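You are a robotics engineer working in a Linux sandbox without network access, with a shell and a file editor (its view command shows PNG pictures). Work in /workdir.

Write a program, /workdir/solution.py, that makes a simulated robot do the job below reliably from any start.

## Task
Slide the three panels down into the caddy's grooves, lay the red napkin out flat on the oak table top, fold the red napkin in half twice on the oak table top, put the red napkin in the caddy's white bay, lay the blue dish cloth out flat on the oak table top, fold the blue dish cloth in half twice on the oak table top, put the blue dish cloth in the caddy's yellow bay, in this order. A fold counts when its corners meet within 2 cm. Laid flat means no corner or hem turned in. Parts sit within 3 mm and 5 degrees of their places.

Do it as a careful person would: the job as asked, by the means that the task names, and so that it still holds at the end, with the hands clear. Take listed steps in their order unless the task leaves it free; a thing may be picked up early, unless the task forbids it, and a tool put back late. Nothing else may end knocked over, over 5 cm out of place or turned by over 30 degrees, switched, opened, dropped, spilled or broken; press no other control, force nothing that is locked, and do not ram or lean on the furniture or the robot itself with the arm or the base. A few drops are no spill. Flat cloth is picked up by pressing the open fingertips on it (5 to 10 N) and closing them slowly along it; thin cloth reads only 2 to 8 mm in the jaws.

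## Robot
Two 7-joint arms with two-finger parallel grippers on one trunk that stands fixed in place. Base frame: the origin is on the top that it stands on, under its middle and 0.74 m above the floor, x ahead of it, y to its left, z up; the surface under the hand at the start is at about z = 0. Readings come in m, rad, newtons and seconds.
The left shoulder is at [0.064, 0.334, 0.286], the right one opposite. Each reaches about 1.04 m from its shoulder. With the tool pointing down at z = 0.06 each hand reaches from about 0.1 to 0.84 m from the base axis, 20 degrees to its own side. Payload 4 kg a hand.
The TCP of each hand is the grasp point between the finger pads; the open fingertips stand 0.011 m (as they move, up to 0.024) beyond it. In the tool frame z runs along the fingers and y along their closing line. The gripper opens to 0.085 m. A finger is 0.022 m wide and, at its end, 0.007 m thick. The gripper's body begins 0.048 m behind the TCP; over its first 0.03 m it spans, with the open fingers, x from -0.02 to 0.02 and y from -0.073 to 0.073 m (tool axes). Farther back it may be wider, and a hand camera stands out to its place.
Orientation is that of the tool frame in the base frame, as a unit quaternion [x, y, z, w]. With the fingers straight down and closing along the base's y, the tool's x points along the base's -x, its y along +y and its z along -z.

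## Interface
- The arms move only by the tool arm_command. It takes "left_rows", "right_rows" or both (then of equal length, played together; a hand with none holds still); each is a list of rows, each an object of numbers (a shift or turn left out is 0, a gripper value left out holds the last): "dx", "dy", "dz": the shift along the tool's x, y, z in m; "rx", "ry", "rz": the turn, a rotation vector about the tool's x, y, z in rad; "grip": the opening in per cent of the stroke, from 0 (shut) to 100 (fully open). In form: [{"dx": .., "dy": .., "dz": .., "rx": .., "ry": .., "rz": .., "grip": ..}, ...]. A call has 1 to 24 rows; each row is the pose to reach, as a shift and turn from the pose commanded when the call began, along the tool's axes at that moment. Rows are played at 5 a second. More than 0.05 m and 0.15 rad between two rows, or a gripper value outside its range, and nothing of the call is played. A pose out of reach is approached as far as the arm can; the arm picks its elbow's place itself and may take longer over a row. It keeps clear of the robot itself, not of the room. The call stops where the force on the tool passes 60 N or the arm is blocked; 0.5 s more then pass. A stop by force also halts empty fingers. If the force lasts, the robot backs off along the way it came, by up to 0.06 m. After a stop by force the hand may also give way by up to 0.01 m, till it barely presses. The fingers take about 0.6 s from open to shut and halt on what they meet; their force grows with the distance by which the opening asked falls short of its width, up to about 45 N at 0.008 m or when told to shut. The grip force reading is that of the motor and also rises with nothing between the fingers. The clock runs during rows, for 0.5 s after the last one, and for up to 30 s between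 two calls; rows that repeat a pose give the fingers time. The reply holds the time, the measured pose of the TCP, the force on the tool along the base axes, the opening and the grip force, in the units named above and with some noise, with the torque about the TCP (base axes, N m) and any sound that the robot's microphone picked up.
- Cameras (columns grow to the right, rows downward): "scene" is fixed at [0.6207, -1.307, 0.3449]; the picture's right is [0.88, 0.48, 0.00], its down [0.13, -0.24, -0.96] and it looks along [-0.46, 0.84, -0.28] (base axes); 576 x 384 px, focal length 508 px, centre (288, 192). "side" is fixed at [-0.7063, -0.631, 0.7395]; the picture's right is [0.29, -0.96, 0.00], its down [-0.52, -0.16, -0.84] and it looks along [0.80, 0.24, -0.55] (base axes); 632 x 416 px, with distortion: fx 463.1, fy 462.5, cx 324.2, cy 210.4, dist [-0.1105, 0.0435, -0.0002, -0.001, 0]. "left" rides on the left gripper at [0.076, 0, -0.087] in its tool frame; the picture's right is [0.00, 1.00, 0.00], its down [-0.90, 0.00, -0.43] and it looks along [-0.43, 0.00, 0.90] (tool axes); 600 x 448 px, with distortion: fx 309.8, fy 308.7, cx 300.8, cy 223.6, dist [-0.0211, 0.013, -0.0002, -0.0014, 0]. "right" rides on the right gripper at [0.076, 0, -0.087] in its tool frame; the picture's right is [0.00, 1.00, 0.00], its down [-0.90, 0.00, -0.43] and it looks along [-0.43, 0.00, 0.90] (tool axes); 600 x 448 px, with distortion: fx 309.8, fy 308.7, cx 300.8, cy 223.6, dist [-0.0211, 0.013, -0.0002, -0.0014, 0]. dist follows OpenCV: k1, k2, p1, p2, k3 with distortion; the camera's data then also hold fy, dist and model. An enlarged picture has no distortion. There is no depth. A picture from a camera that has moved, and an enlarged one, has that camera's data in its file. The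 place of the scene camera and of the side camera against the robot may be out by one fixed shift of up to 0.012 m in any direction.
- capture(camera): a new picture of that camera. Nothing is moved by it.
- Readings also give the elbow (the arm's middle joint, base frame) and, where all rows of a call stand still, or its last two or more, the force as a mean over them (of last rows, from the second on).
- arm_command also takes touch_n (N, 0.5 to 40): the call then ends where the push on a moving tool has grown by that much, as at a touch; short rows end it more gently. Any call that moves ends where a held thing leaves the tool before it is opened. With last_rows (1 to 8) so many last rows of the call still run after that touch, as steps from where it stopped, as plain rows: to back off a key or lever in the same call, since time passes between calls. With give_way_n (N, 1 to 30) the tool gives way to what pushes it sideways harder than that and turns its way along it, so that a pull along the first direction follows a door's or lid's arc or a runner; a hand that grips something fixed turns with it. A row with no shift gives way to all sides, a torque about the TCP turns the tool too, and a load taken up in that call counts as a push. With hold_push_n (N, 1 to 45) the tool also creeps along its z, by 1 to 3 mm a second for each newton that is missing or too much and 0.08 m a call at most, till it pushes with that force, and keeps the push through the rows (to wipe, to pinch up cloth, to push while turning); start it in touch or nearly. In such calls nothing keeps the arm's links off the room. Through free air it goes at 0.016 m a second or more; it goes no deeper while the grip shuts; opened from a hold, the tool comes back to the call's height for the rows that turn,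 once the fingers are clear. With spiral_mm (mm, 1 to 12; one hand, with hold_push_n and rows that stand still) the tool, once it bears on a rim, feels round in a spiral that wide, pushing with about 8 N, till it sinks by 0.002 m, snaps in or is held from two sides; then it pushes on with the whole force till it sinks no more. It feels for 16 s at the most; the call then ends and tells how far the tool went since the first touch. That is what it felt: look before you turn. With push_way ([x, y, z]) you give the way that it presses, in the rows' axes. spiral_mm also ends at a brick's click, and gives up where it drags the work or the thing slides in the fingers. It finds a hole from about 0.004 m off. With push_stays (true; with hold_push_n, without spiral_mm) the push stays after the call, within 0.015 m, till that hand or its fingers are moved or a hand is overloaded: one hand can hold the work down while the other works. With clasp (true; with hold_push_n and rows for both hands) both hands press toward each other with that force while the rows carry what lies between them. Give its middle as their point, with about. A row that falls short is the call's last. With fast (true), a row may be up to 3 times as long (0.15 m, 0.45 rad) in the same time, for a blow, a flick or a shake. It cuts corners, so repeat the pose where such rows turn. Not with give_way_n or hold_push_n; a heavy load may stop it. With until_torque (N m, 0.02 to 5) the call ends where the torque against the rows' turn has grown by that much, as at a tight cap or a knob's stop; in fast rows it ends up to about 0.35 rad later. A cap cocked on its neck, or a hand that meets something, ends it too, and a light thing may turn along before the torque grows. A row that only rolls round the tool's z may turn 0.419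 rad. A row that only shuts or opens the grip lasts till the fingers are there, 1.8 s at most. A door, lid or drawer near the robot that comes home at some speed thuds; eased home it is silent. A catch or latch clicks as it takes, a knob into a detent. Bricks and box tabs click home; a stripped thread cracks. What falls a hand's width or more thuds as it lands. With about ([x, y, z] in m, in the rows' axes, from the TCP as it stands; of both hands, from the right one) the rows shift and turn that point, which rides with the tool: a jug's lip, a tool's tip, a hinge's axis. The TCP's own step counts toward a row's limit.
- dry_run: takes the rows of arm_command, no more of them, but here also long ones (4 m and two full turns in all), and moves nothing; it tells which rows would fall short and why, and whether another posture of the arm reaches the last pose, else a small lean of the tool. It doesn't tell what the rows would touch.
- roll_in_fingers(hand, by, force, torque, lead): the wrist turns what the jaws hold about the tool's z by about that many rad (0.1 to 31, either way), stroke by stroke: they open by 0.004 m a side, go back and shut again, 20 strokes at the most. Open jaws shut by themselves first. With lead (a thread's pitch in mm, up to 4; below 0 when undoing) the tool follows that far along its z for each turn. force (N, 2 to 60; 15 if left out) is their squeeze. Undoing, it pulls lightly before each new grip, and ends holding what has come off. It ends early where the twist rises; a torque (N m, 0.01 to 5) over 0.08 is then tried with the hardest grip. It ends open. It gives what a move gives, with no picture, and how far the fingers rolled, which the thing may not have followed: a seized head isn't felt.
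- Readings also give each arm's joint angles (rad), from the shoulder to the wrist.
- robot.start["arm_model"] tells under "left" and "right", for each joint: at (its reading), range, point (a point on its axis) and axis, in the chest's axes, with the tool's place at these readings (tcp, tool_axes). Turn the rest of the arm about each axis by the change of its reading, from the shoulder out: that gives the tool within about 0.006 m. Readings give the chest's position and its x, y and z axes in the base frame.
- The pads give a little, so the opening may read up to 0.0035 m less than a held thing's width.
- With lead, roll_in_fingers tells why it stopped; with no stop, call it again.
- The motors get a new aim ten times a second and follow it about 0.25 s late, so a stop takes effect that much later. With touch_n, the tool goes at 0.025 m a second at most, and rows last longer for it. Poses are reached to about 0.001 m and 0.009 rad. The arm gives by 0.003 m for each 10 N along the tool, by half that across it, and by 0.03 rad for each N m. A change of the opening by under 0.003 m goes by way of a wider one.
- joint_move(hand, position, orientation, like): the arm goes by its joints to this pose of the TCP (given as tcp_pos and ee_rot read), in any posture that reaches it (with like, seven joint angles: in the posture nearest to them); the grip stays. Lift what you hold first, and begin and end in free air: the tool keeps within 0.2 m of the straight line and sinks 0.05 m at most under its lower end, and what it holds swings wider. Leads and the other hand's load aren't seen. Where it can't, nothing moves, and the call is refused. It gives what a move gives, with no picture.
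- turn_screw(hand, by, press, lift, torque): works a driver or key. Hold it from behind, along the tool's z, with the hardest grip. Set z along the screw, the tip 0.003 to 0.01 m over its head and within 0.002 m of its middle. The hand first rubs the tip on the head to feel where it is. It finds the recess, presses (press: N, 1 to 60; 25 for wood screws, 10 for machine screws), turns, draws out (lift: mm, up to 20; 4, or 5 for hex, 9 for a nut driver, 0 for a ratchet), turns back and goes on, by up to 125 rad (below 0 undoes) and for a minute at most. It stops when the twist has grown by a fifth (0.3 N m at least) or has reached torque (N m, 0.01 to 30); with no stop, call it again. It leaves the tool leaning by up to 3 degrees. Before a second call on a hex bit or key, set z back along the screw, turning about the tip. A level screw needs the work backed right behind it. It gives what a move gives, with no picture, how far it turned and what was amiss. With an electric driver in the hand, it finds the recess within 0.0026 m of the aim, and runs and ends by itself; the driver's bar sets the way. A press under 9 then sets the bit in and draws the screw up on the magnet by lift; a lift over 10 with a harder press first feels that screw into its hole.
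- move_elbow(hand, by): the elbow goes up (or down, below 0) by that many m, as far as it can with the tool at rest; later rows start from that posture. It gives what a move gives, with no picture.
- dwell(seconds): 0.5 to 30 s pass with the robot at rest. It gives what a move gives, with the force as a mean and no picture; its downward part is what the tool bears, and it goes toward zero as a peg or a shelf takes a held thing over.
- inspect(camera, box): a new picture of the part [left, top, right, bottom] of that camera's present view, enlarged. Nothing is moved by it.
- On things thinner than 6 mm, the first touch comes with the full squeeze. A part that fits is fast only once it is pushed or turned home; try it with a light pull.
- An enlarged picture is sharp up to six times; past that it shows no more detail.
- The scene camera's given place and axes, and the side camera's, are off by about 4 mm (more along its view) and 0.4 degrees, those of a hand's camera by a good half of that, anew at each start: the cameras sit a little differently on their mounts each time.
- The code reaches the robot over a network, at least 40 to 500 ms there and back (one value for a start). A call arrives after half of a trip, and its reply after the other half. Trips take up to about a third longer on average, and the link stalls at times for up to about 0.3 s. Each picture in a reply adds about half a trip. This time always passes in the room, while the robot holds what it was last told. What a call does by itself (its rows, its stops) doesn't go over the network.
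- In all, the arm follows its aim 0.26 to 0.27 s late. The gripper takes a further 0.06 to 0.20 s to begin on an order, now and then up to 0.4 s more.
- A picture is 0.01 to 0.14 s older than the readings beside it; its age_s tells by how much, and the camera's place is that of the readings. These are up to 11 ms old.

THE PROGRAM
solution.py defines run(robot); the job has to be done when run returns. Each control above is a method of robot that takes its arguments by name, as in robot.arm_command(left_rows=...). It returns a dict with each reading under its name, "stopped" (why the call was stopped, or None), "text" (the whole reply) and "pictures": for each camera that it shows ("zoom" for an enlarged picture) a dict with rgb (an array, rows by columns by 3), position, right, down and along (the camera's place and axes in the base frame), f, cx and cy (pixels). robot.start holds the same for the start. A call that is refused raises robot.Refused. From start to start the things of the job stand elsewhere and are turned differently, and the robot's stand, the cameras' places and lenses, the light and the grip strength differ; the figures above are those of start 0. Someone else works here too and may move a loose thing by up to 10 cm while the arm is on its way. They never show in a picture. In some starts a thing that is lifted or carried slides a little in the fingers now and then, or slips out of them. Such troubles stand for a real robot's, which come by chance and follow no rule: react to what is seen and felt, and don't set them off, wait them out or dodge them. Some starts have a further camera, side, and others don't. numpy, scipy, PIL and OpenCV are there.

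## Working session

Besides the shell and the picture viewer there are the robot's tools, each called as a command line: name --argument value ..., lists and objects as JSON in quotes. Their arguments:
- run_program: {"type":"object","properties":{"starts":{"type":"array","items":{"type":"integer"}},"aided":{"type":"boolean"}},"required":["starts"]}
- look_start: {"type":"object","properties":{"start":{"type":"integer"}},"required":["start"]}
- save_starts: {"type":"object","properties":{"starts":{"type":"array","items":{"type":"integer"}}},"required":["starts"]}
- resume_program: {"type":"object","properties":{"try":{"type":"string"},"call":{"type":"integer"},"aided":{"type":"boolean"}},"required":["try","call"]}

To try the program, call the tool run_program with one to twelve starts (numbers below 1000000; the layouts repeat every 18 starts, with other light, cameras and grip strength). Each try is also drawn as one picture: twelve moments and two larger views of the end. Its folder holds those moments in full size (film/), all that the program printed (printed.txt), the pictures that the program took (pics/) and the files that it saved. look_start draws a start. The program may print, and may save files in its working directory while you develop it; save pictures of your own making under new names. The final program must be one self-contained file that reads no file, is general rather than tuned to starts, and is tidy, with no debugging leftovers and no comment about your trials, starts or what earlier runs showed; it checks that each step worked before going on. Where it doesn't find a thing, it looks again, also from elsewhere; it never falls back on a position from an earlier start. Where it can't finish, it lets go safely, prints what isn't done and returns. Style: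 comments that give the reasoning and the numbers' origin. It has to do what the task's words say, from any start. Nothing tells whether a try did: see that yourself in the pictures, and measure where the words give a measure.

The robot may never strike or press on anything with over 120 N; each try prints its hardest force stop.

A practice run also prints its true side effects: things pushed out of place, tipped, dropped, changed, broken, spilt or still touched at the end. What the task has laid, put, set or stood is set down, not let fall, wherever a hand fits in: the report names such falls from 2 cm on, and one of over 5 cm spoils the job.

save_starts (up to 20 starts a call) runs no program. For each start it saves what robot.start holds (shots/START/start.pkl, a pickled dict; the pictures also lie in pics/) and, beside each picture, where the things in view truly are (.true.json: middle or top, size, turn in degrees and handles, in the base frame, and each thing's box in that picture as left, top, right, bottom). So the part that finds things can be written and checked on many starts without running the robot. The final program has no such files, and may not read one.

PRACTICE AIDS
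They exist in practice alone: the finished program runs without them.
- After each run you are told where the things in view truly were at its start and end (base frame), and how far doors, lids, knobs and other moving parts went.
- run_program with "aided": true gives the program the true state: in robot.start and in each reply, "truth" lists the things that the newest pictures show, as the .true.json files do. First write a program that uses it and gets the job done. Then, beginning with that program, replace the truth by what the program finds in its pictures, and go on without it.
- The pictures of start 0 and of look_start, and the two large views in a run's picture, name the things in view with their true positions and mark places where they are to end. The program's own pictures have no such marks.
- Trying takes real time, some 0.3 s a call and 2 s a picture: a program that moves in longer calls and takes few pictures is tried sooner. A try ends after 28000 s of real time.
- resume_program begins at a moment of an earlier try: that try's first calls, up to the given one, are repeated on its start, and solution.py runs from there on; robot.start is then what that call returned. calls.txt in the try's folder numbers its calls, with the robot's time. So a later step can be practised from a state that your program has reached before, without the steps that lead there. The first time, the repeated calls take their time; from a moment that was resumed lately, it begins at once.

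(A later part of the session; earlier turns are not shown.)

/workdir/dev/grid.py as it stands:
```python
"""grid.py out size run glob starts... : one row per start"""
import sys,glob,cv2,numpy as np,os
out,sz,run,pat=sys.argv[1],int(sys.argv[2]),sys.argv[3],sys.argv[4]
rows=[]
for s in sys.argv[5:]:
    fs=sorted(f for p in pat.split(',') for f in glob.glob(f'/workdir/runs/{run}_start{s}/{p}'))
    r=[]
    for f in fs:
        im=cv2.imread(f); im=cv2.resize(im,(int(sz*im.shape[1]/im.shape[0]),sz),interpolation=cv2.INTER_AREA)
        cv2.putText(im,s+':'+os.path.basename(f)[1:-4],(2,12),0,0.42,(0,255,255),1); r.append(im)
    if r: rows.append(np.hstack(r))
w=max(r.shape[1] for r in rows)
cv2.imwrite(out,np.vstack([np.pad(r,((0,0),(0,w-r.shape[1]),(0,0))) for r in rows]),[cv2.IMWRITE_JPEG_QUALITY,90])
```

View /workdir/dev/v/a.jpg

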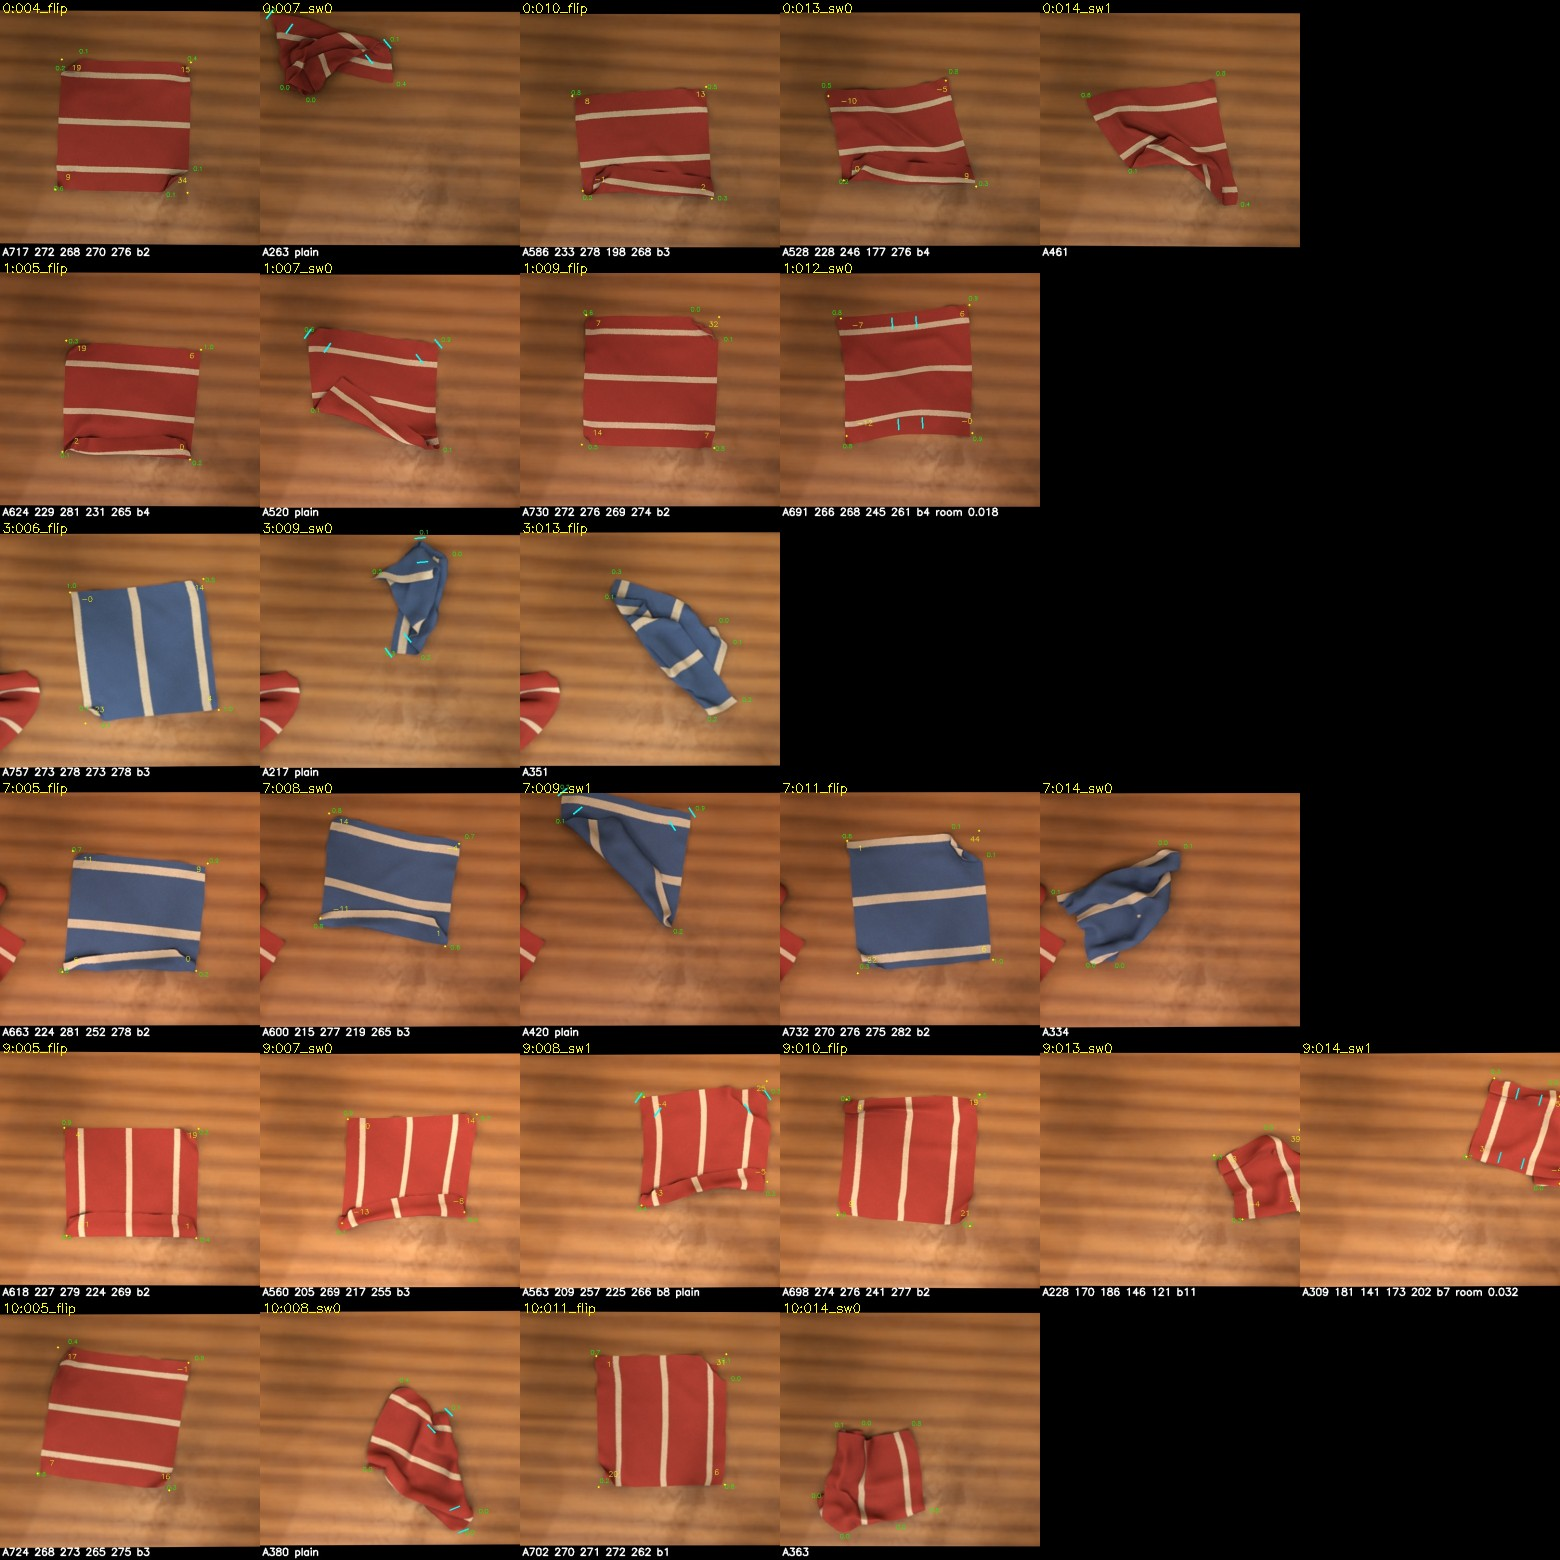

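```bash
cd /workdir/runs; grep -hE "swept|RESULT flip|RESULT sweep" 011_start1/log.txt 011_start0/log.txt 011_start9/log.txt | cut -c1-200; echo; sed -n 1,200p 011_start1/log.txt | grep -n "\[\"\|\['" | head -20 | cut -c1-300; tail -12 011_start5/log.txt | cut -c1-260
```

```text
#53 t=155 RESULT flip0plain A624 0/1 6/3 19/10 2/-1
#59 t=168 swept real=425 l [0.52, 0.14, 0.025] w0.0001 F[-3.9, -3.6, 4.3] | r [0.325, -0.066, 0.025] w0.0000 F[2.3, 3.0, 9.5]
#63 t=174 RESULT sweep tilt0.0 A520 None
#86 t=249 RESULT flip90fwd A730 7/6 32/4 7/5 14/11
#93 t=261 swept real=706 l [0.489, 0.057, 0.025] w0.0000 F[-1.6, 0.5, 8.6] | r [0.278, -0.143, 0.025] w0.0001 F[1.1, 0.6, 3.0]
#100 t=278 swept real=747 l [0.372, 0.06, 0.025] w0.0000 F[-0.1, 0.2, 8.3] | r [0.572, -0.154, 0.025] w0.0001 F[-1.6, 2.1, 3.6]
#107 t=296 swept real=791 l [0.576, 0.143, 0.025] w0.0000 F[-1.1, -2.0, 3.4] | r [0.366, -0.062, 0.025] w0.0001 F[0.0, -0.2, 8.5]
#113 t=310 swept real=824 l [0.285, 0.153, 0.024] w0.0000 F[0.4, 0.0, -0.1] | r [0.484, -0.06, 0.025] w0.0001 F[-2.1, -1.0, 10.4]
#117 t=316 RESULT sweep tilt0.0 A691 -0/-2 6/6 -7/-2 -12/5
#38 t=116 RESULT flip90plain A717 34/8 15/11 19/18 9/6
#45 t=128 swept real=335 l [0.479, 0.068, 0.025] w0.0002 F[-1.3, 0.3, 9.7] | r [0.268, -0.13, 0.025] w0.0000 F[0.9, 1.1, 2.2]
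#52 t=147 swept real=373 l [0.361, 0.075, 0.025] w0.0002 F[0.8, 0.8, 8.3] | r [0.561, -0.137, 0.025] w0.0000 F[-2.4, 1.3, 2.7]
#59 t=166 swept real=415 l [0.564, 0.147, 0.026] w0.0002 F[-5.9, -5.3, 3.0] | r [0.355, -0.044, 0.025] w0.0000 F[3.2, 3.7, 8.1]
#66 t=186 swept real=452 l [0.277, 0.166, 0.024] w0.0002 F[-1.1, -1.7, 2.6] | r [0.473, -0.046, 0.024] w0.0000 F[-3.5, -2.1, 9.9]
#70 t=192 RESULT sweep tilt0.0 A263 None
#105 t=298 RESULT flip0plain A586 2/2 13/10 8/4 -1/2
#112 t=310 swept real=849 l [0.316, 0.09, 0.026] w0.0000 F[0.8, 0.6, 9.2] | r [0.509, -0.127, 0.025] w0.0003 F[-0.7, 1.4, 3.1]
#119 t=326 swept real=896 l [0.489, 0.174, 0.025] w0.0000 F[-1.2, -2.3, 3.1] | r [0.33, -0.067, 0.025] w0.0003 F[-0.2, 0.6, 9.0]
#123 t=333 RESULT sweep tilt0.0 A528 9/2 -5/-1 -10/3 0/-1
#128 t=344 swept real=945 l [0.443, 0.092, 0.025] w0.0003 F[-1.8, 1.5, 8.2] | r [0.284, -0.151, 0.025] w0.0001 F[1.1, -0.3, -0.1]
#132 t=350 RESULT sweep tilt-0.3 A461 None
#53 t=145 RESULT flip0plain A618 1/-1 19/14 4/2 -1/0
#59 t=156 swept real=436 l [0.324, 0.073, 0.026] w0.0000 F[1.1, -1.6, 8.9] | r [0.503, -0.153, 0.025] w0.0000 F[-1.5, 3.9, 3.5]
#63 t=162 RESULT sweep tilt0.0 A560 -8/-1 14/20 -0/1 -13/-4
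#68 t=172 swept real=484 l [0.364, 0.033, 0.025] w0.0000 F[4.0, -5.3, 8.9] | r [0.534, -0.189, 0.025] w0.0000 F[-8.0, 9.1, 14.5]
#72 t=178 RESULT sweep tilt-0.3 A563 -5/2 25/8 -4/-1 -3/11
#94 t=245 RESULT flip90fwd A698 21/8 19/8 4/3 9/6
#101 t=256 swept real=754 l [0.49, 0.052, 0.025] w0.0000 F[-9.8, -8.6, 9.3] | r [0.291, -0.128, 0.025] w0.0002 F[11.1, 10.5, -0.2]
#108 t=270 swept real=789 l [0.307, 0.162, 0.024] w0.0000 F[0.1, -0.2, 0.2] | r [0.486, -0.065, 0.024] w0.0002 F[-2.7, -1.6, 10.4]
#112 t=276 RESULT sweep tilt0.0 A228 2/2 39/3 13/5 -4/-2
#117 t=288 swept real=835 l [0.271, -0.107, 0.024] w0.0000 F[-0.9, 1.7, 7.9] | r [0.511, -0.28, 0.026] w0.0000 F[-2.2, 2.1, 10.1]
#123 t=300 swept real=873 l [0.45, -0.076, 0.025] w0.0000 F[-0.4, -1.4, 9.5] | r [0.324, -0.34, 0.024] w0.0000 F[-1.4, -0.3, 8.9]
#127 t=305 RESULT sweep tilt-0.3 A309 -4/23 -5/-1 1/4 3/8

24:#128 t=355 ['right hand out of reach, approached as far as the arm can: row 11 (row 11: joint 6, 7 at its end (1 is at the shoulder); short by 0.009 m and 0.07 rad)']
  File "solution.py", line 804, in run
    cl = job.look(WORK, 'it')
  File "solution.py", line 474, in look
    picture = look_down(self.arms, hand, xy, 0.5 if far else 0.6, np.pi / 2 if far else np.pi)
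  File "solution.py", line 458, in look_down
    arms.travel({hand: pose, OTHER[hand]: PARKED[OTHER[hand]]})
    ~~~~~~~~~~~^^^^^^^^^^^^^^^^^^^^^^^^^^^^^^^^^^^^^^^^^^^^^^^^
  File "solution.py", line 255, in travel
    raise Trouble('no way past the other arm')
<run_path>.Trouble: no way past the other arm

#40 t=107 END real=297
```

```bash
cd /workdir; python3 dev/grid.py dev/v/a.jpg 230 011 'x*zc.jpg' 0 1 2 3 4 7 10; ls runs/011_start1 runs/011_start1/film
```

```text
runs/011_start1:
calls.txt
film
film.png
log.txt
p001_first.pkl
p002_it.pkl
p003_it.pkl
p004_it.pkl
p005_flip.pkl
p007_sw0.pkl
p008_it.pkl
p009_flip.pkl
p012_sw0.pkl
pics
printed.txt
solution.py
x001_first.jpg
x002_it.jpg
x003_it.jpg
x004_it.jpg
x005_flip.jpg
x006_zc.jpg
x007_sw0.jpg
x008_it.jpg
x009_flip.jpg
x010_zc.jpg
x011_zc.jpg
x012_sw0.jpg
x013_zhang.jpg

runs/011_start1/film:
00_0s.png
01_22s.png
02_43s.png
03_64s.png
04_87s.png
05_114s.png
06_147s.png
07_174s.png
08_218s.png
09_257s.png
10_304s.png
11_356s.png
```

View /workdir/dev/v/a.jpg

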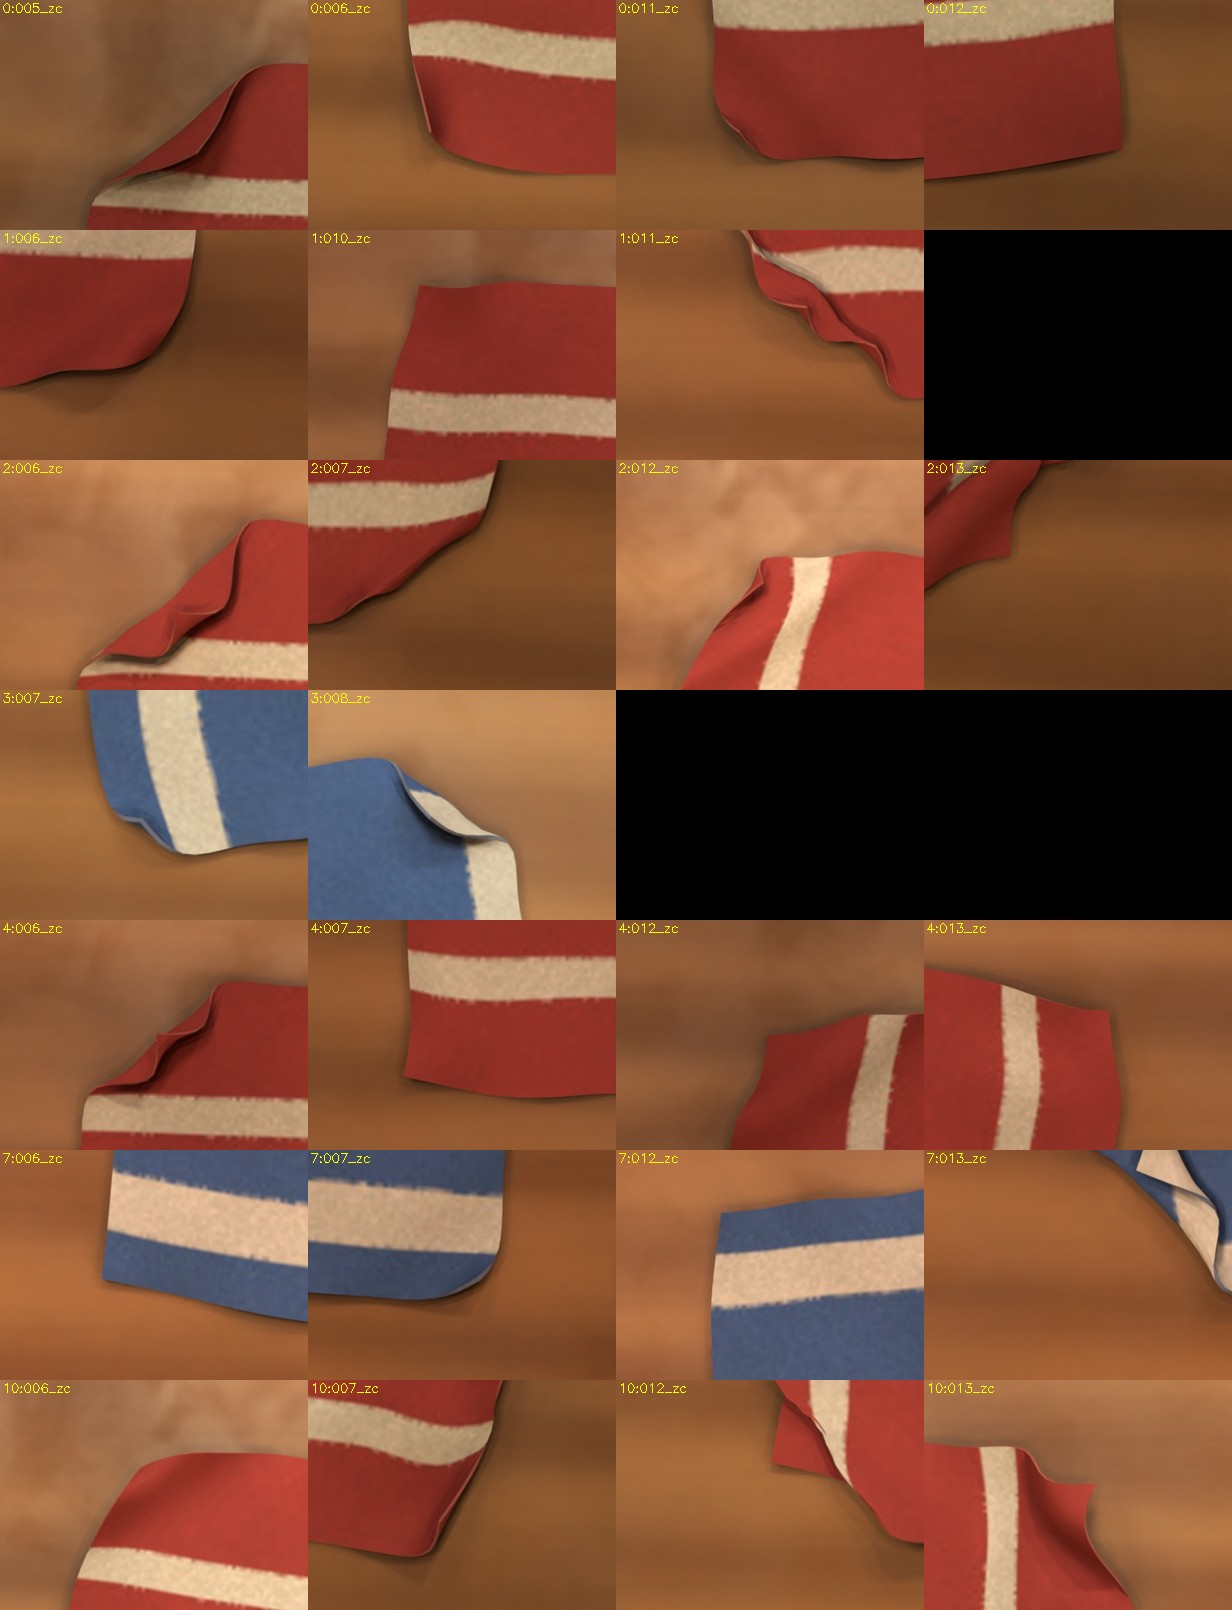

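```bash
cd /workdir/runs; for s in 0 2 3 6 7 8 9 10; do echo $s $(ls 011_start$s/film | sed 's/.*_//;s/s.png//' | tr '\n' ' ') '| swept:' $(grep swept 011_start$s/log.txt | sed 's/.* t=\([0-9]*\) .*/\1/' | tr '\n' ' '); done; python3 -c "
import cv2; print(cv2.imread('011_start0/film/05_'+__import__('glob').glob('011_start0/film/05_*')[0].split('05_')[-1]).shape)"
```

```text
0 0 22 43 70 107 131 148 178 214 255 303 350 | swept: 128 147 166 186 310 326 344
2 0 21 43 63 84 113 139 167 201 242 289 333 | swept: 165 186 313 326
3 0 22 45 67 93 111 139 168 201 259 308 359 | swept: 194 208
6 0 23 44 69 96 122 145 176 219 266 314 350 | swept: 167 183 197 325 342
7 0 23 46 67 94 112 140 165 199 223 267 313 | swept: 159 171 188 278 293 307
8 0 21 42 66 85 109 141 170 210 250 301 350 | swept: 126 148 294 313 340
9 0 21 42 64 85 109 149 177 218 260 310 354 | swept: 156 172 256 270 288 300
10 0 21 44 64 85 107 133 162 200 239 287 323 | swept: 161 173 186 304 317
(400, 640, 3)
```

```bash
cd /workdir/runs; python3 -c "
import cv2,glob,numpy as np
fs=['011_start0/film/05_*','011_start0/film/06_*','011_start0/film/07_*','011_start2/film/07_*','011_start3/film/08_*','011_start10/film/07_*']
ims=[cv2.imread(glob.glob(f)[0]) for f in fs]
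cv2.imwrite('/workdir/dev/v/a.jpg',np.vstack([np.hstack(ims[:3]),np.hstack(ims[3:])]))"
```

```text
(no output)
```

View /workdir/dev/v/a.jpg

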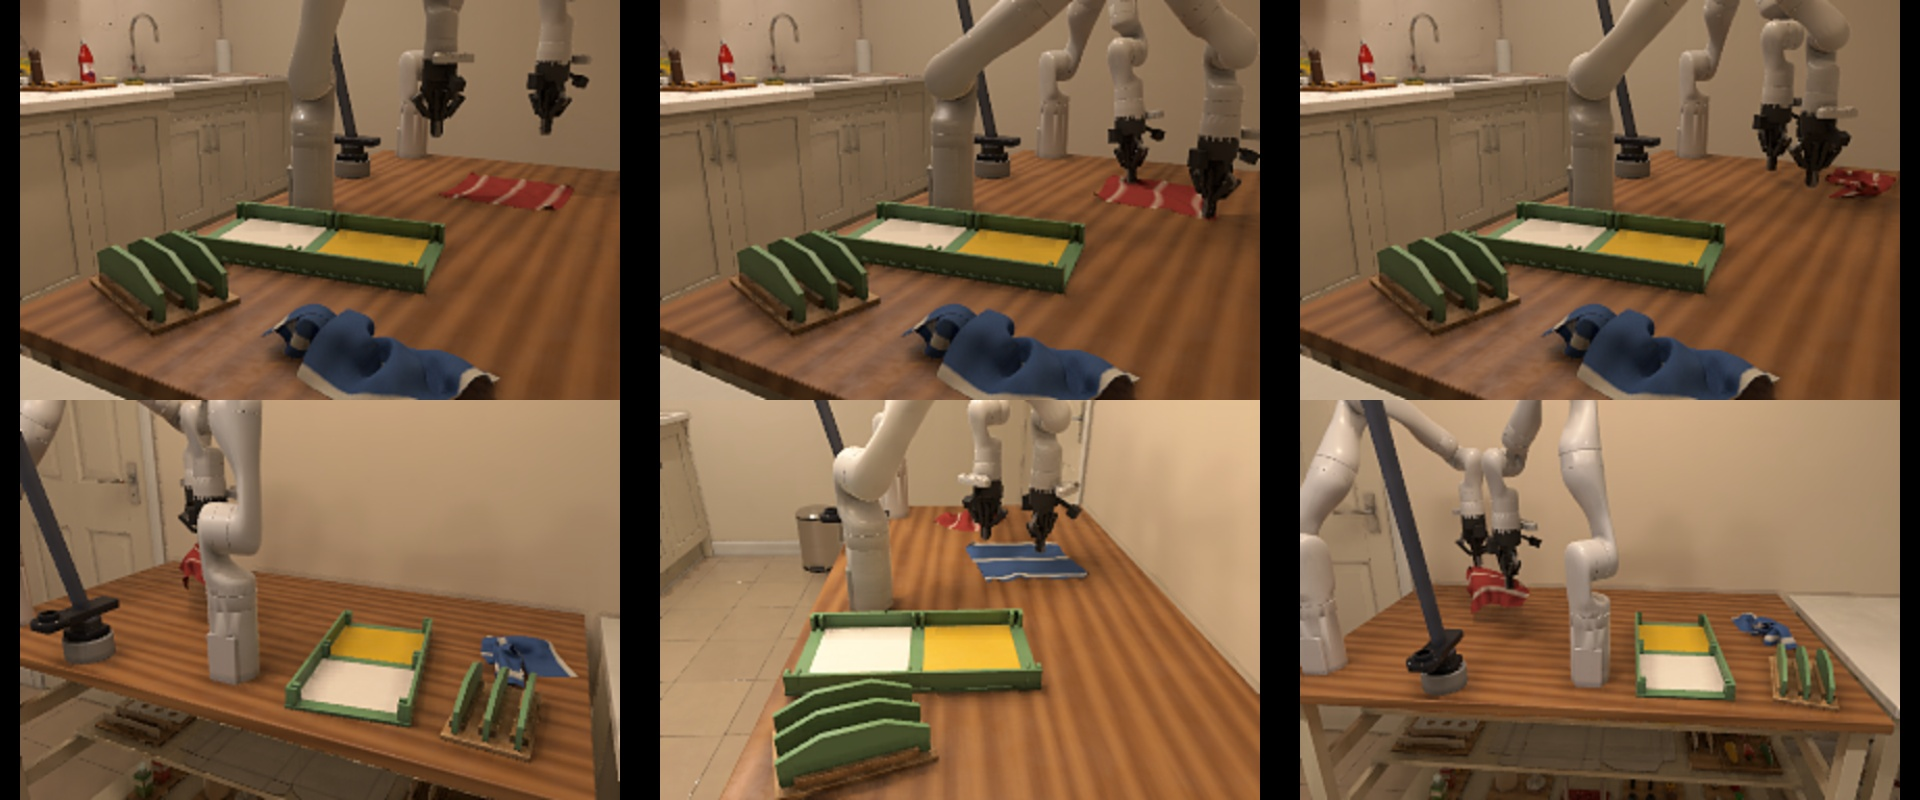

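```bash
cd /workdir; sed -n 1,75p dev/exp8.py; grep -n "kind\|KIND" dev/exp7.py dev/exp6.py | cut -c1-220 | head -30
```

```text
def safely(job, f, *args):
    try: return f(*args)
    except Trouble as t:
        say('TROUBLE', t)
        a = job.arms; held = [h for h in HANDS if a.width(h) < 0.02]
        if held:
            a.move({h: a.pose(h).but(z=min(a.pose(h).p[2], 0.05)) for h in held}); job.let_go(held)

class Job(ClothJob):
    kind = 'D'; offset = 0.0
    def grip(s, tip, other, cloth):
        d = tip.inward
        if s.kind == 'D': return tip.p + 0.023 * d, d, 0.054
        if s.kind == 'P': return tip.p + 0.040 * d, d, 0.060
        if s.kind == 'Q': return tip.p + 0.050 * d, d, 0.066
    def plan_lift(self, cloth, a, b):
        plans = []
        body = np.sign((cloth.centre - a.p) @ perp(a.p - b.p))
        for tips, way in (((a, b), body), ((b, a), -body)):
            G = [self.grip(tips[0], tips[1], cloth), self.grip(tips[1], tips[0], cloth)]
            for left in yaws_for('left', *G[0][:2]):
                for right in yaws_for('right', *G[1][:2]):
                    grips = {'left': fingertips(G[0][0], 0, left, gap=G[0][2]), 'right': fingertips(G[1][0], 0, right, gap=G[1][2])}
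                    ways, turn, twist = self.lifting_rows(grips, way)
                    if turn > 2.1: continue
                    stages = [grips, {h: grips[h].but(z=CRUISE) for h in HANDS}] + [{h: ways[h][i] for h in HANDS} for i in (3, 6, -1)]
                    room = min(map(clearance, stages))
                    if room > 0.015: plans.append((0.5 * turn + 2 * twist + 20 * max(0, 0.05 - room), grips, ways, way))
        return min(plans, key=lambda plan: plan[0], default=None)
    def spread(self, cloth, noise=0.0):
        plan = next(filter(None, (self.plan_lift(cloth, a, b) for a, b in self.corner_pairs(cloth, noise)[:4])), None)
        if plan is None: return False
        _, grips, ways, way = plan; a = self.arms
        draw(cloth, [(g.p[:2], perp(direction(g.yaw)), g.gap) for g in grips.values()], self.kind)
        if len(self.reach_and_pinch(grips)) < 2: raise Trouble('a pinch missed ' + self.kind)
        a.move(ways, step=0.048)
        a.move({h: ways[h][-1].but(xy=(ways[h][-1].p[0], WORK[1] + SIDE[h] * 0.19)) for h in HANDS}, step=0.004, touch_n=2)
        state(a, 'taut'); now = a.poses(); half = (now['left'].p[1] - now['right'].p[1]) / 2 - 0.003
        F = lambda h, x, y, z, gap=None, lean=UPRIGHT: fingertips(WORK + (way * x, SIDE[h] * (half + y)), z, now[h].yaw, lean, gap)
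        both = lambda f, **kw: a.move({h: f(h) for h in HANDS}, **kw)
        out = np.array([0.707, 0.707]); w = grips['left'].gap; back = 0.008
        both(lambda h: [F(h, -0.18, 0, 0.285), F(h, 0.065, 0, 0.025), F(h, 0.095, 0, 0.02), F(h, 0.09, -0.005, 0.008)], step=0.03)
        both(lambda h: F(h, 0.088, -0.007, -0.012), step=0.004, touch_n=2); q = a.poses()
        S = lambda h, v, gap: q[h].but(shift=(way * v[0], SIDE[h] * v[1]), gap=gap)
        end = (w / 2 + 1.3 * back) * out + [0.02, 0.008]
        both(lambda h: [q[h]] + [S(h, out * w / 2 * i / 5, w * i / 5) for i in range(1, 6)] + [S(h, end, w)], step=0.01, hold_push_n=4)
        self.let_go_at = [a.pose(h).p[:2] for h in HANDS]; self.way = way
        both(lambda h: a.pose(h).but(z=CRUISE))
        return True
    def plan_fold(self, quad, way, target):
        quad.centre = quad.centre - self.offset * way
        return ClothJob.plan_fold(self, quad, way, target)

VAR = {  # gap, press, rows, inset, lean, closing angle from the edge
 'a50p8': (0.05, 8, 5, 0.022, 0.13, 0), 'b85p8': (0.085, 8, 10, 0.022, 0.13, 0), 'c50p22': (0.05, 22, 5, 0.022, 0.13, 0), 'd85p22': (0.085, 22, 10, 0.022, 0.13, 0),
 'e65p3': (0.065, 3, 8, 0.022, 0.13, 0), 'fslow': (0.065, 8, 20, 0.022, 0.0, 0), 'gover': (0.065, 8, 8, 0.004, 0.0, 0), 'hcorner': (0.065, 8, 8, 0.011, 0.2, 0),
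 'iscoop': (0.066, 8, 8, 0.025, 0.05, 90), 'jscoop45': (0.066, 8, 8, 0.012, 0.05, 45)}

def trial(job, cl, name, along):
    a = job.arms; h = 'left'; gap, press, n, inset, lean, ang = VAR[name]
    q = cl.quad(); u, length, breadth = q.axis(X); out = perp(u)
    mid = q.centre + along * u; near = np.abs((cl.outline - mid) @ u) < 0.025
    edge = np.median([d for d in (cl.outline[near] - mid) @ out if d > 0.03])
    spot = mid + (edge - inset) * out; closing = turned(u, np.radians(ang))
    yaw = min(yaws_for(h, spot, closing), key=lambda y: direction(y) @ (out + 0.1 * u))
    g = fingertips(spot, 0, yaw, lean * (out if ang == 0 else closing), gap)
    draw(cl, [(spot, closing, gap)], name)
    a.travel({h: g.but(z=CRUISE), 'right': PARKED['right']}); job.touch_down({h: g})
    a.call('arm_command', left_rows=[{'grip': 100 * gap / STROKE * f} for f in [1, 1] + ([1, 1, 1] if press > 10 else []) + list(np.linspace(1, 0, n + 1)[1:])][:24], hold_push_n=press)
    w0 = a.width(h); p = a.pose(h)
    a.move({h: [p.but(rise=0.04)] * 2}, step=0.015)
    say('TRIAL', job.colour, 'ledge' if job.offset else 'even', name, 'w %.1f %.1f' % (1000 * w0, 1000 * a.width(h)))
    z = a.picture(h, [150, 120, 450, 420]); show(z, 'z_%s_%.1f' % (name, 1000 * a.width(h)))
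    a.move({h: p.but(rise=0.006)}, step=0.015); a.move({h: p.but(rise=-0.012)}, step=0.004, touch_n=2); p = a.pose(h)
dev/exp7.py:41:    kind = 'D'; rel = 'plain'
dev/exp7.py:44:        if s.kind == 'D': return tip.p + 0.021 * d, d, 0.05
dev/exp7.py:45:        if s.kind == 'P': return tip.p + 0.033 * d, d, 0.045
dev/exp7.py:46:        if s.kind == 'B': return tip.p + 0.036 * d, perp(d), 0.045
dev/exp7.py:67:        draw(cloth, [(g.p[:2], perp(direction(g.yaw)), g.gap) for g in grips.values()], self.kind + self.rel)
dev/exp7.py:75:        peek(a, a.pose('right').p - [0, 0, 0.025], 0.05, 'y' + self.kind)
dev/exp7.py:76:        out = np.array([0, 1.0]) if self.kind == 'S' else np.array([0.707, 0.707]); w = grips['left'].gap
dev/exp7.py:89:            back = 0.008 if self.kind != 'B' else 0.0
dev/exp7.py:93:            sg = {'poa': 1, 'pull': -1}[self.rel] * (self.kind != 'B'); end = (w / 2 + 1.3 * back) * out * (self.kind != 'B') + [0.02, 0.008 if self.kind != 'B' else 0.02]
dev/exp7.py:113:        job.kind, job.rel = V[n % 8] if good else ('D', 'plain')
dev/exp7.py:116:        cl = job.look(WORK, 'g_' + job.kind + job.rel if good and r else 'it')
dev/exp7.py:123:            say('RESULT', job.kind + job.rel, None if q is None else ['%.0f' % (1000 * q.missing[np.argmin(q.inward @ [job.way, SIDE[h]])]) for h in HANDS], 'area %.0f' % (cl.area * 1e4))
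```

```bash
cd /workdir; sed -n 40,131p dev/exp7.py | cut -c1-260; cd runs; grep -h RESULT 009_start*/log.txt | cut -d' ' -f4- | sort
```

```text
class Job(ClothJob):
    kind = 'D'; rel = 'plain'
    def grip(s, tip, other, cloth):
        e = unit(other.p - tip.p); d = tip.inward
        if s.kind == 'D': return tip.p + 0.021 * d, d, 0.05
        if s.kind == 'P': return tip.p + 0.033 * d, d, 0.045
        if s.kind == 'B': return tip.p + 0.036 * d, perp(d), 0.045
        e = max((turned(d, np.pi / 4), turned(d, -np.pi / 4)), key=lambda v: v @ e); n = unit(1.414 * d - e)
        return tip.p + 0.030 * e + 0.012 * n, e, 0.048
    def plan_lift(self, cloth, a, b):
        plans = []
        body = np.sign((cloth.centre - a.p) @ perp(a.p - b.p))
        for tips, way in (((a, b), body), ((b, a), -body)):
            G = [self.grip(tips[0], tips[1], cloth), self.grip(tips[1], tips[0], cloth)]
            for left in yaws_for('left', *G[0][:2]):
                for right in yaws_for('right', *G[1][:2]):
                    grips = {'left': fingertips(G[0][0], 0, left, gap=G[0][2]), 'right': fingertips(G[1][0], 0, right, gap=G[1][2])}
                    ways, turn, twist = self.lifting_rows(grips, way)
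                    if turn > 2.1: continue
                    stages = [grips, {h: grips[h].but(z=CRUISE) for h in HANDS}] + [{h: ways[h][i] for h in HANDS} for i in (3, 6, -1)]
                    room = min(map(clearance, stages))
                    if room > 0.015: plans.append((0.5 * turn + 2 * twist + 20 * max(0, 0.05 - room), grips, ways, way))
        return min(plans, key=lambda plan: plan[0], default=None)
    def spread(self, cloth, noise=0.0):
        plan = next(filter(None, (self.plan_lift(cloth, a, b) for a, b in self.corner_pairs(cloth, noise)[:4])), None)
        if plan is None: return False
        _, grips, ways, way = plan; a = self.arms
        draw(cloth, [(g.p[:2], perp(direction(g.yaw)), g.gap) for g in grips.values()], self.kind + self.rel)
        if len(self.reach_and_pinch(grips)) < 2: raise Trouble('a pinch missed')
        a.move(ways, step=0.048)
        a.move({h: ways[h][-1].but(xy=(ways[h][-1].p[0], WORK[1] + SIDE[h] * 0.19)) for h in HANDS}, step=0.004, touch_n=2)
        state(a, 'taut'); now = a.poses(); half = (now['left'].p[1] - now['right'].p[1]) / 2 - 0.003
        F = lambda h, x, y, z, gap=None, lean=UPRIGHT: fingertips(WORK + (way * x, SIDE[h] * (half + y)), z, now[h].yaw, lean, gap)
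        both = lambda f, **kw: a.move({h: f(h) for h in HANDS}, **kw)
        both(lambda h: [F(h, -0.18, 0, 0.285), F(h, 0.085, 0, 0.025), F(h, 0.115, 0, 0.022)], step=0.03)
        peek(a, a.pose('right').p - [0, 0, 0.025], 0.05, 'y' + self.kind)
        out = np.array([0, 1.0]) if self.kind == 'S' else np.array([0.707, 0.707]); w = grips['left'].gap
        if self.rel == 'plain':
            both(lambda h: F(h, 0.13, 0, 0.005), step=0.02)
        if self.rel == 'lean':
            L = -0.65 * way * X
            both(lambda h: [F(h, 0.125, 0, 0.022, None, L), F(h, 0.12, 0, 0.017, None, L), F(h, 0.12, 0, 0.017, 0.012, L), F(h, 0.12, 0, 0.02, 0.025, L), F(h, 0.12, 0, 0.02, 0.025, L), F(h, 0.12, 0, 0.1, 0.025, L)], step=0.02)
        if self.rel == 'saw':
            both(lambda h: F(h, 0.115, 0, 0.005), step=0.01); A, B = 'left', 'right'; o = 0.0125 * out
            a.move({A: [F(A, 0.115 - o[0], -o[1], 0.005, 0.025)] * 3 + [F(A, 0.115 - o[0], -o[1], 0.005)] * 5, B: [F(B, 0.115, 0, 0.005)] * 3 + [F(B, 0.115 + 0.002 * i, 0.009 * i, 0.005) for i in range(1, 6)]})
            a.move({A: [F(A, 0.115 - o[0], -o[1], 0.03), F(A, 0.11, -0.05, 0.03, 0.01), F(A, 0.11, -0.05, 0.011)], B: F(B, 0.125 - o[0], 0.045 - o[1], 0.005, 0.025)})
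            a.move({A: F(A, 0.11, -0.05, -0.012)}, step=0.004, touch_n=2); q = a.pose(A)
            a.move({A: [q, q.but(shift=(way * 0.015, 0.06))]}, step=0.01, hold_push_n=4)
        if self.rel in ('poa', 'pull'):
            back = 0.008 if self.kind != 'B' else 0.0
            both(lambda h: F(h, 0.115 - back * out[0], -back * out[1], 0.008), step=0.007)
            both(lambda h: F(h, 0.115 - 1.3 * back * out[0], -1.3 * back * out[1], -0.012), step=0.004, touch_n=2); q = a.poses()
            S = lambda h, v, gap: q[h].but(shift=(way * v[0], SIDE[h] * v[1]), gap=gap)
            sg = {'poa': 1, 'pull': -1}[self.rel] * (self.kind != 'B'); end = (w / 2 + 1.3 * back) * out * (self.kind != 'B') + [0.02, 0.008 if self.kind != 'B' else 0.02]
            both(lambda h: [q[h]] + [S(h, sg * out * w / 2 * i / 5, w * i / 5) for i in range(1, 6)] + [S(h, end, w)], step=0.01, hold_push_n=4)
        state(a, 'released')
        self.let_go_at = [a.pose(h).p[:2] for h in HANDS]; self.way = way
        if self.rel == 'plain': self.let_go(HANDS)
        else: both(lambda h: a.pose(h).but(z=CRUISE))
        return True

def run(robot):
    a = Arms(robot); k = start_id(robot); colour = 'red' if k % 2 == 0 else 'blue'; job = Job(a, colour)
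    if colour == 'blue': WORK[1] = -0.04
    for i in range(4):
        cl = job.look(np.array([0.37, 0.25] if colour == 'red' else [0.35, -0.8]), 'first')
        safely(job, job.drag_out, cl)
        if job.let_go_at: break
    V = [('D', 'saw'), ('S', 'saw'), ('S', 'poa'), ('P', 'poa'), ('B', 'poa'), ('S', 'pull'), ('D', 'lean'), ('D', 'pull')]; n = k * 3; done = 0
    cl = job.look(WORK, 'it')
    for i in range(11):
        q = cl.quad(); good = cl.area > 0.058
        if done >= 5 and q is not None and q.sides.min() > 0.25: break
        job.kind, job.rel = V[n % 8] if good else ('D', 'plain')
        r = safely(job, job.spread, cl, 0.0 if good else 0.03 * i)
        if r is False: safely(job, job.drag_out, cl)
        cl = job.look(WORK, 'g_' + job.kind + job.rel if good and r else 'it')
        if good: n += 1; done += 1
        if good and r:
            for h in HANDS:
                d = np.array([job.way, SIDE[h]]); p = cl.outline[np.argmax(cl.outline @ d)] - 0.012 * d
                peek(a, at(p, 0.003), 0.05, 'zt' + h[0], 'right'); peek(a, at(p, 0.003), 0.045, 'zs' + h[0])
            q = cl.quad()
            say('RESULT', job.kind + job.rel, None if q is None else ['%.0f' % (1000 * q.missing[np.argmin(q.inward @ [job.way, SIDE[h]])]) for h in HANDS], 'area %.0f' % (cl.area * 1e4))
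    if cl.quad() is None: return
    safely(job, job.fold, cl, -Y, WORK); cl = job.look(WORK, 'fold1')
    safely(job, job.fold, cl, X, WORK); cl = job.look(WORK, 'fold2')
    TV = ['T1', 'T4', 'T2', 'T3']
    for j in range(3):
        if cl.quad() is None or cl.area < 0.014 or cl.area > 0.024: break
        how = TV[(k // 2 + j * (1 + 2 * (k % 2))) % 4]
        safely(job, transfer, job, cl, how, -Y, X); cl = job.look(WORK, 'f' + how)
Bpoa None area 652
Bpoa None area 673
Bpoa ['7', '13'] area 697
Dlean ['0', '12'] area 676
Dlean ['14', '2'] area 770
Dlean ['15', '11'] area 730
Dlean ['23', '14'] area 728
Dlean ['25', '5'] area 700
Dlean ['28', '15'] area 709
Dlean ['30', '21'] area 720
Dlean ['4', '34'] area 695
Dlean ['8', '25'] area 729
Dpull ['13', '-3'] area 743
Dpull ['13', '11'] area 712
Dpull ['9', '2'] area 707
Dsaw ['11', '15'] area 734
Dsaw ['11', '22'] area 723
Dsaw ['13', '14'] area 731
Dsaw ['25', '3'] area 710
Dsaw ['9', '12'] area 763
Dsaw ['9', '18'] area 729
Ppoa ['3', '6'] area 736
Ppoa ['35', '0'] area 669
Ppoa ['4', '4'] area 758
Spoa ['-0', '4'] area 735
Spoa ['-15', '19'] area 610
Spoa ['3', '19'] area 709
Spoa ['4', '1'] area 734
Spoa ['7', '25'] area 726
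Ssaw ['10', '4'] area 767
Ssaw ['15', '1'] area 723
Ssaw ['5', '5'] area 732
Ssaw ['6', '23'] area 621
Ssaw ['7', '7'] area 753
```

```bash
cd /workdir/runs; grep -h TRIAL 010_start*/log.txt | cut -d' ' -f4- | sort -k3,3 -k1,1 | awk '{printf "%s %s %s %s/%s; ", $1,$2,$3,$5,$6} END {print ""}'; sed -n 75,105p ../dev/exp8.py | cut -c1-250; sed -n 1,39p ../dev/exp7.py | tail -28 | cut -c1-250
```

```text
blue even a50p8 4.2/4.2; red even a50p8 2.1/2.1; red even a50p8 3.4/2.5; red even a50p8 4.3/4.3; red even a50p8 8.0/3.7; blue even b85p8 4.1/3.7; red even b85p8 2.7/2.7; red even c50p22 2.2/2.2; red even d85p22 3.2/3.2; red even d85p22 76.4/3.2; red even d85p22 82.5/2.5; red even d85p22 87.9/3.7; red even d85p22 88.1/3.1; blue even e65p3 11.6/11.6; red even e65p3 12.8/12.8; red even e65p3 2.4/2.4; red even fslow 3.3/3.3; red even gover 1.9/1.9; red even gover 2.0/2.0; red ledge gover 2.4/2.4; red ledge gover 2.4/2.4; red ledge gover 3.1/3.1; blue even hcorner 3.5/3.5; red even hcorner 6.8/3.5; red even hcorner 9.4/9.4; red ledge hcorner 12.0/11.5; red ledge hcorner 12.3/12.3; red ledge hcorner 2.3/2.3; red ledge hcorner 2.6/2.6; red ledge hcorner 2.7/2.7; red ledge hcorner 2.7/2.7; red even iscoop 7.9/2.8; red ledge iscoop 4.8/2.9; blue even jscoop45 2.9/2.9; 
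    a.move({h: p.but(rise=0.006)}, step=0.015); a.move({h: p.but(rise=-0.012)}, step=0.004, touch_n=2); p = a.pose(h)
    a.move({h: [p] + [p.but(gap=gap * i / 6) for i in (1, 2, 3, 4, 5, 6, 6)]}, hold_push_n=4)
    a.move({h: a.pose(h).but(z=CRUISE)})

def run(robot):
    a = Arms(robot); k = start_id(robot); colour = 'red' if k % 4 != 3 else 'blue'; job = Job(a, colour)
    if colour == 'blue': WORK[1] = -0.04
    for i in range(4):
        cl = job.look(np.array([0.37, 0.25] if colour == 'red' else [0.35, -0.8]), 'first')
        if not cl.area: break
        safely(job, job.drag_out, cl)
        if job.let_go_at: break
    cl = job.look(WORK, 'it'); missed = False
    for i in range(7):
        q = cl.quad(); good = cl.area > 0.058
        if q is not None and q.sides.min() > 0.26 and q.missing.max() < (14 if i < 3 else 30) / 1000: break
        job.kind = 'PQ'[(i + k) % 2] if good and not missed else 'D'
        r = safely(job, job.spread, cl, 0.0 if good else 0.03 * i); missed = r is None
        if r is False: safely(job, job.drag_out, cl)
        cl = job.look(WORK, 'g_' + job.kind if r else 'it')
    if cl.quad() is None: return
    job.offset = 0.006 if k % 3 == 2 else 0.0
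    safely(job, job.fold, cl, -Y, WORK)
    names = list(VAR)
    if job.offset: names = ['hcorner', 'gover', 'hcorner', 'iscoop', 'hcorner', 'gover', 'jscoop45', 'hcorner', 'b85p8']
    else: names = [names[(k * 7 + 3 * j) % 10] for j in range(10)]
    for j, name in enumerate(names):
        cl = job.look(WORK, 'strip')
        if cl.quad() is None or cl.area > 0.05: break
        safely(job, trial, job, cl, name, [0, 0.07, -0.07][j % 3])
    job.look(WORK, 'strip')
    dg = unit(u1 + u2)
    spot, closing, w, way, hang = {'T1': (c + (l2 / 2 - 0.02) * u2, u2, 0.05, u2, 0.12), 'T2': (c + (l2 / 2 - 0.032) * u2, u2, 0.045, u2, 0.11),
        'T3': (c + (l2 / 2 - 0.016) * u2, u1, 0.045, u2, 0.135), 'T4': (c + l2 / 2 * u2 + l1 / 2 * u1 - 0.025 * dg, dg, 0.05, dg, 0.17), 'T5': (c, u2, 0.05, None, 0.07), 'T6': (c, dg, 0.05, None, 0.09)}[how]
    y = min(yaws_for(h, spot, closing), key=lambda y: abs(y - np.pi)); draw(cl, [(spot, closing, w)], how)
    job.reach_and_pinch({h: fingertips(spot, 0, y, gap=w)}, 9)
    F = lambda xy, z, lean=UPRIGHT: fingertips(xy, z, y, lean)
    end = WORK + (spot - c)
    if way is None:
        a.move({h: [F(spot, 0.16), F(end + 0.1 * Y, 0.16), F(end, 0.16)]}, step=0.03); peek(a, a.pose(h).p - [0, 0, 0.07], 0.13, 'z' + how)
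        a.move({h: F(end, 0.012)}, step=0.015); press_open(job, h, 0 * X, w, 0)
    else:
        s = end - hang * way
        a.move({h: [F(spot, hang + 0.08), F(s + 0.1 * Y, hang + 0.08), F(s, hang + 0.08)]}, step=0.03); peek(a, a.pose(h).p - [0, 0, 0.09], 0.13, 'z' + how)
        lean = 0.4 * way if how != 'T3' else UPRIGHT
        L = F(end, 0.016, lean)
        a.move({h: [F(s, hang + 0.005), F(end - 0.015 * way, 0.02, lean), L]}, step=0.02)
        if how == 'T3': press_open(job, h, 0 * X, w, 0)
        else: a.move({h: [L.but(gap=0.015), L.but(gap=0.028), L.but(gap=0.028), L.but(shift=0.012 * way, rise=0.04), L.but(z=CRUISE, lean=UPRIGHT)]}, step=0.02)

def safely(job, f, *args):
    try: return f(*args)
    except Trouble as t:
        say('TROUBLE', t)
        a = job.arms; held = [h for h in HANDS if a.width(h) < 0.02]
        if held:
            a.move({h: a.pose(h).but(z=min(a.pose(h).p[2], 0.05)) for h in held}); job.let_go(held)
```

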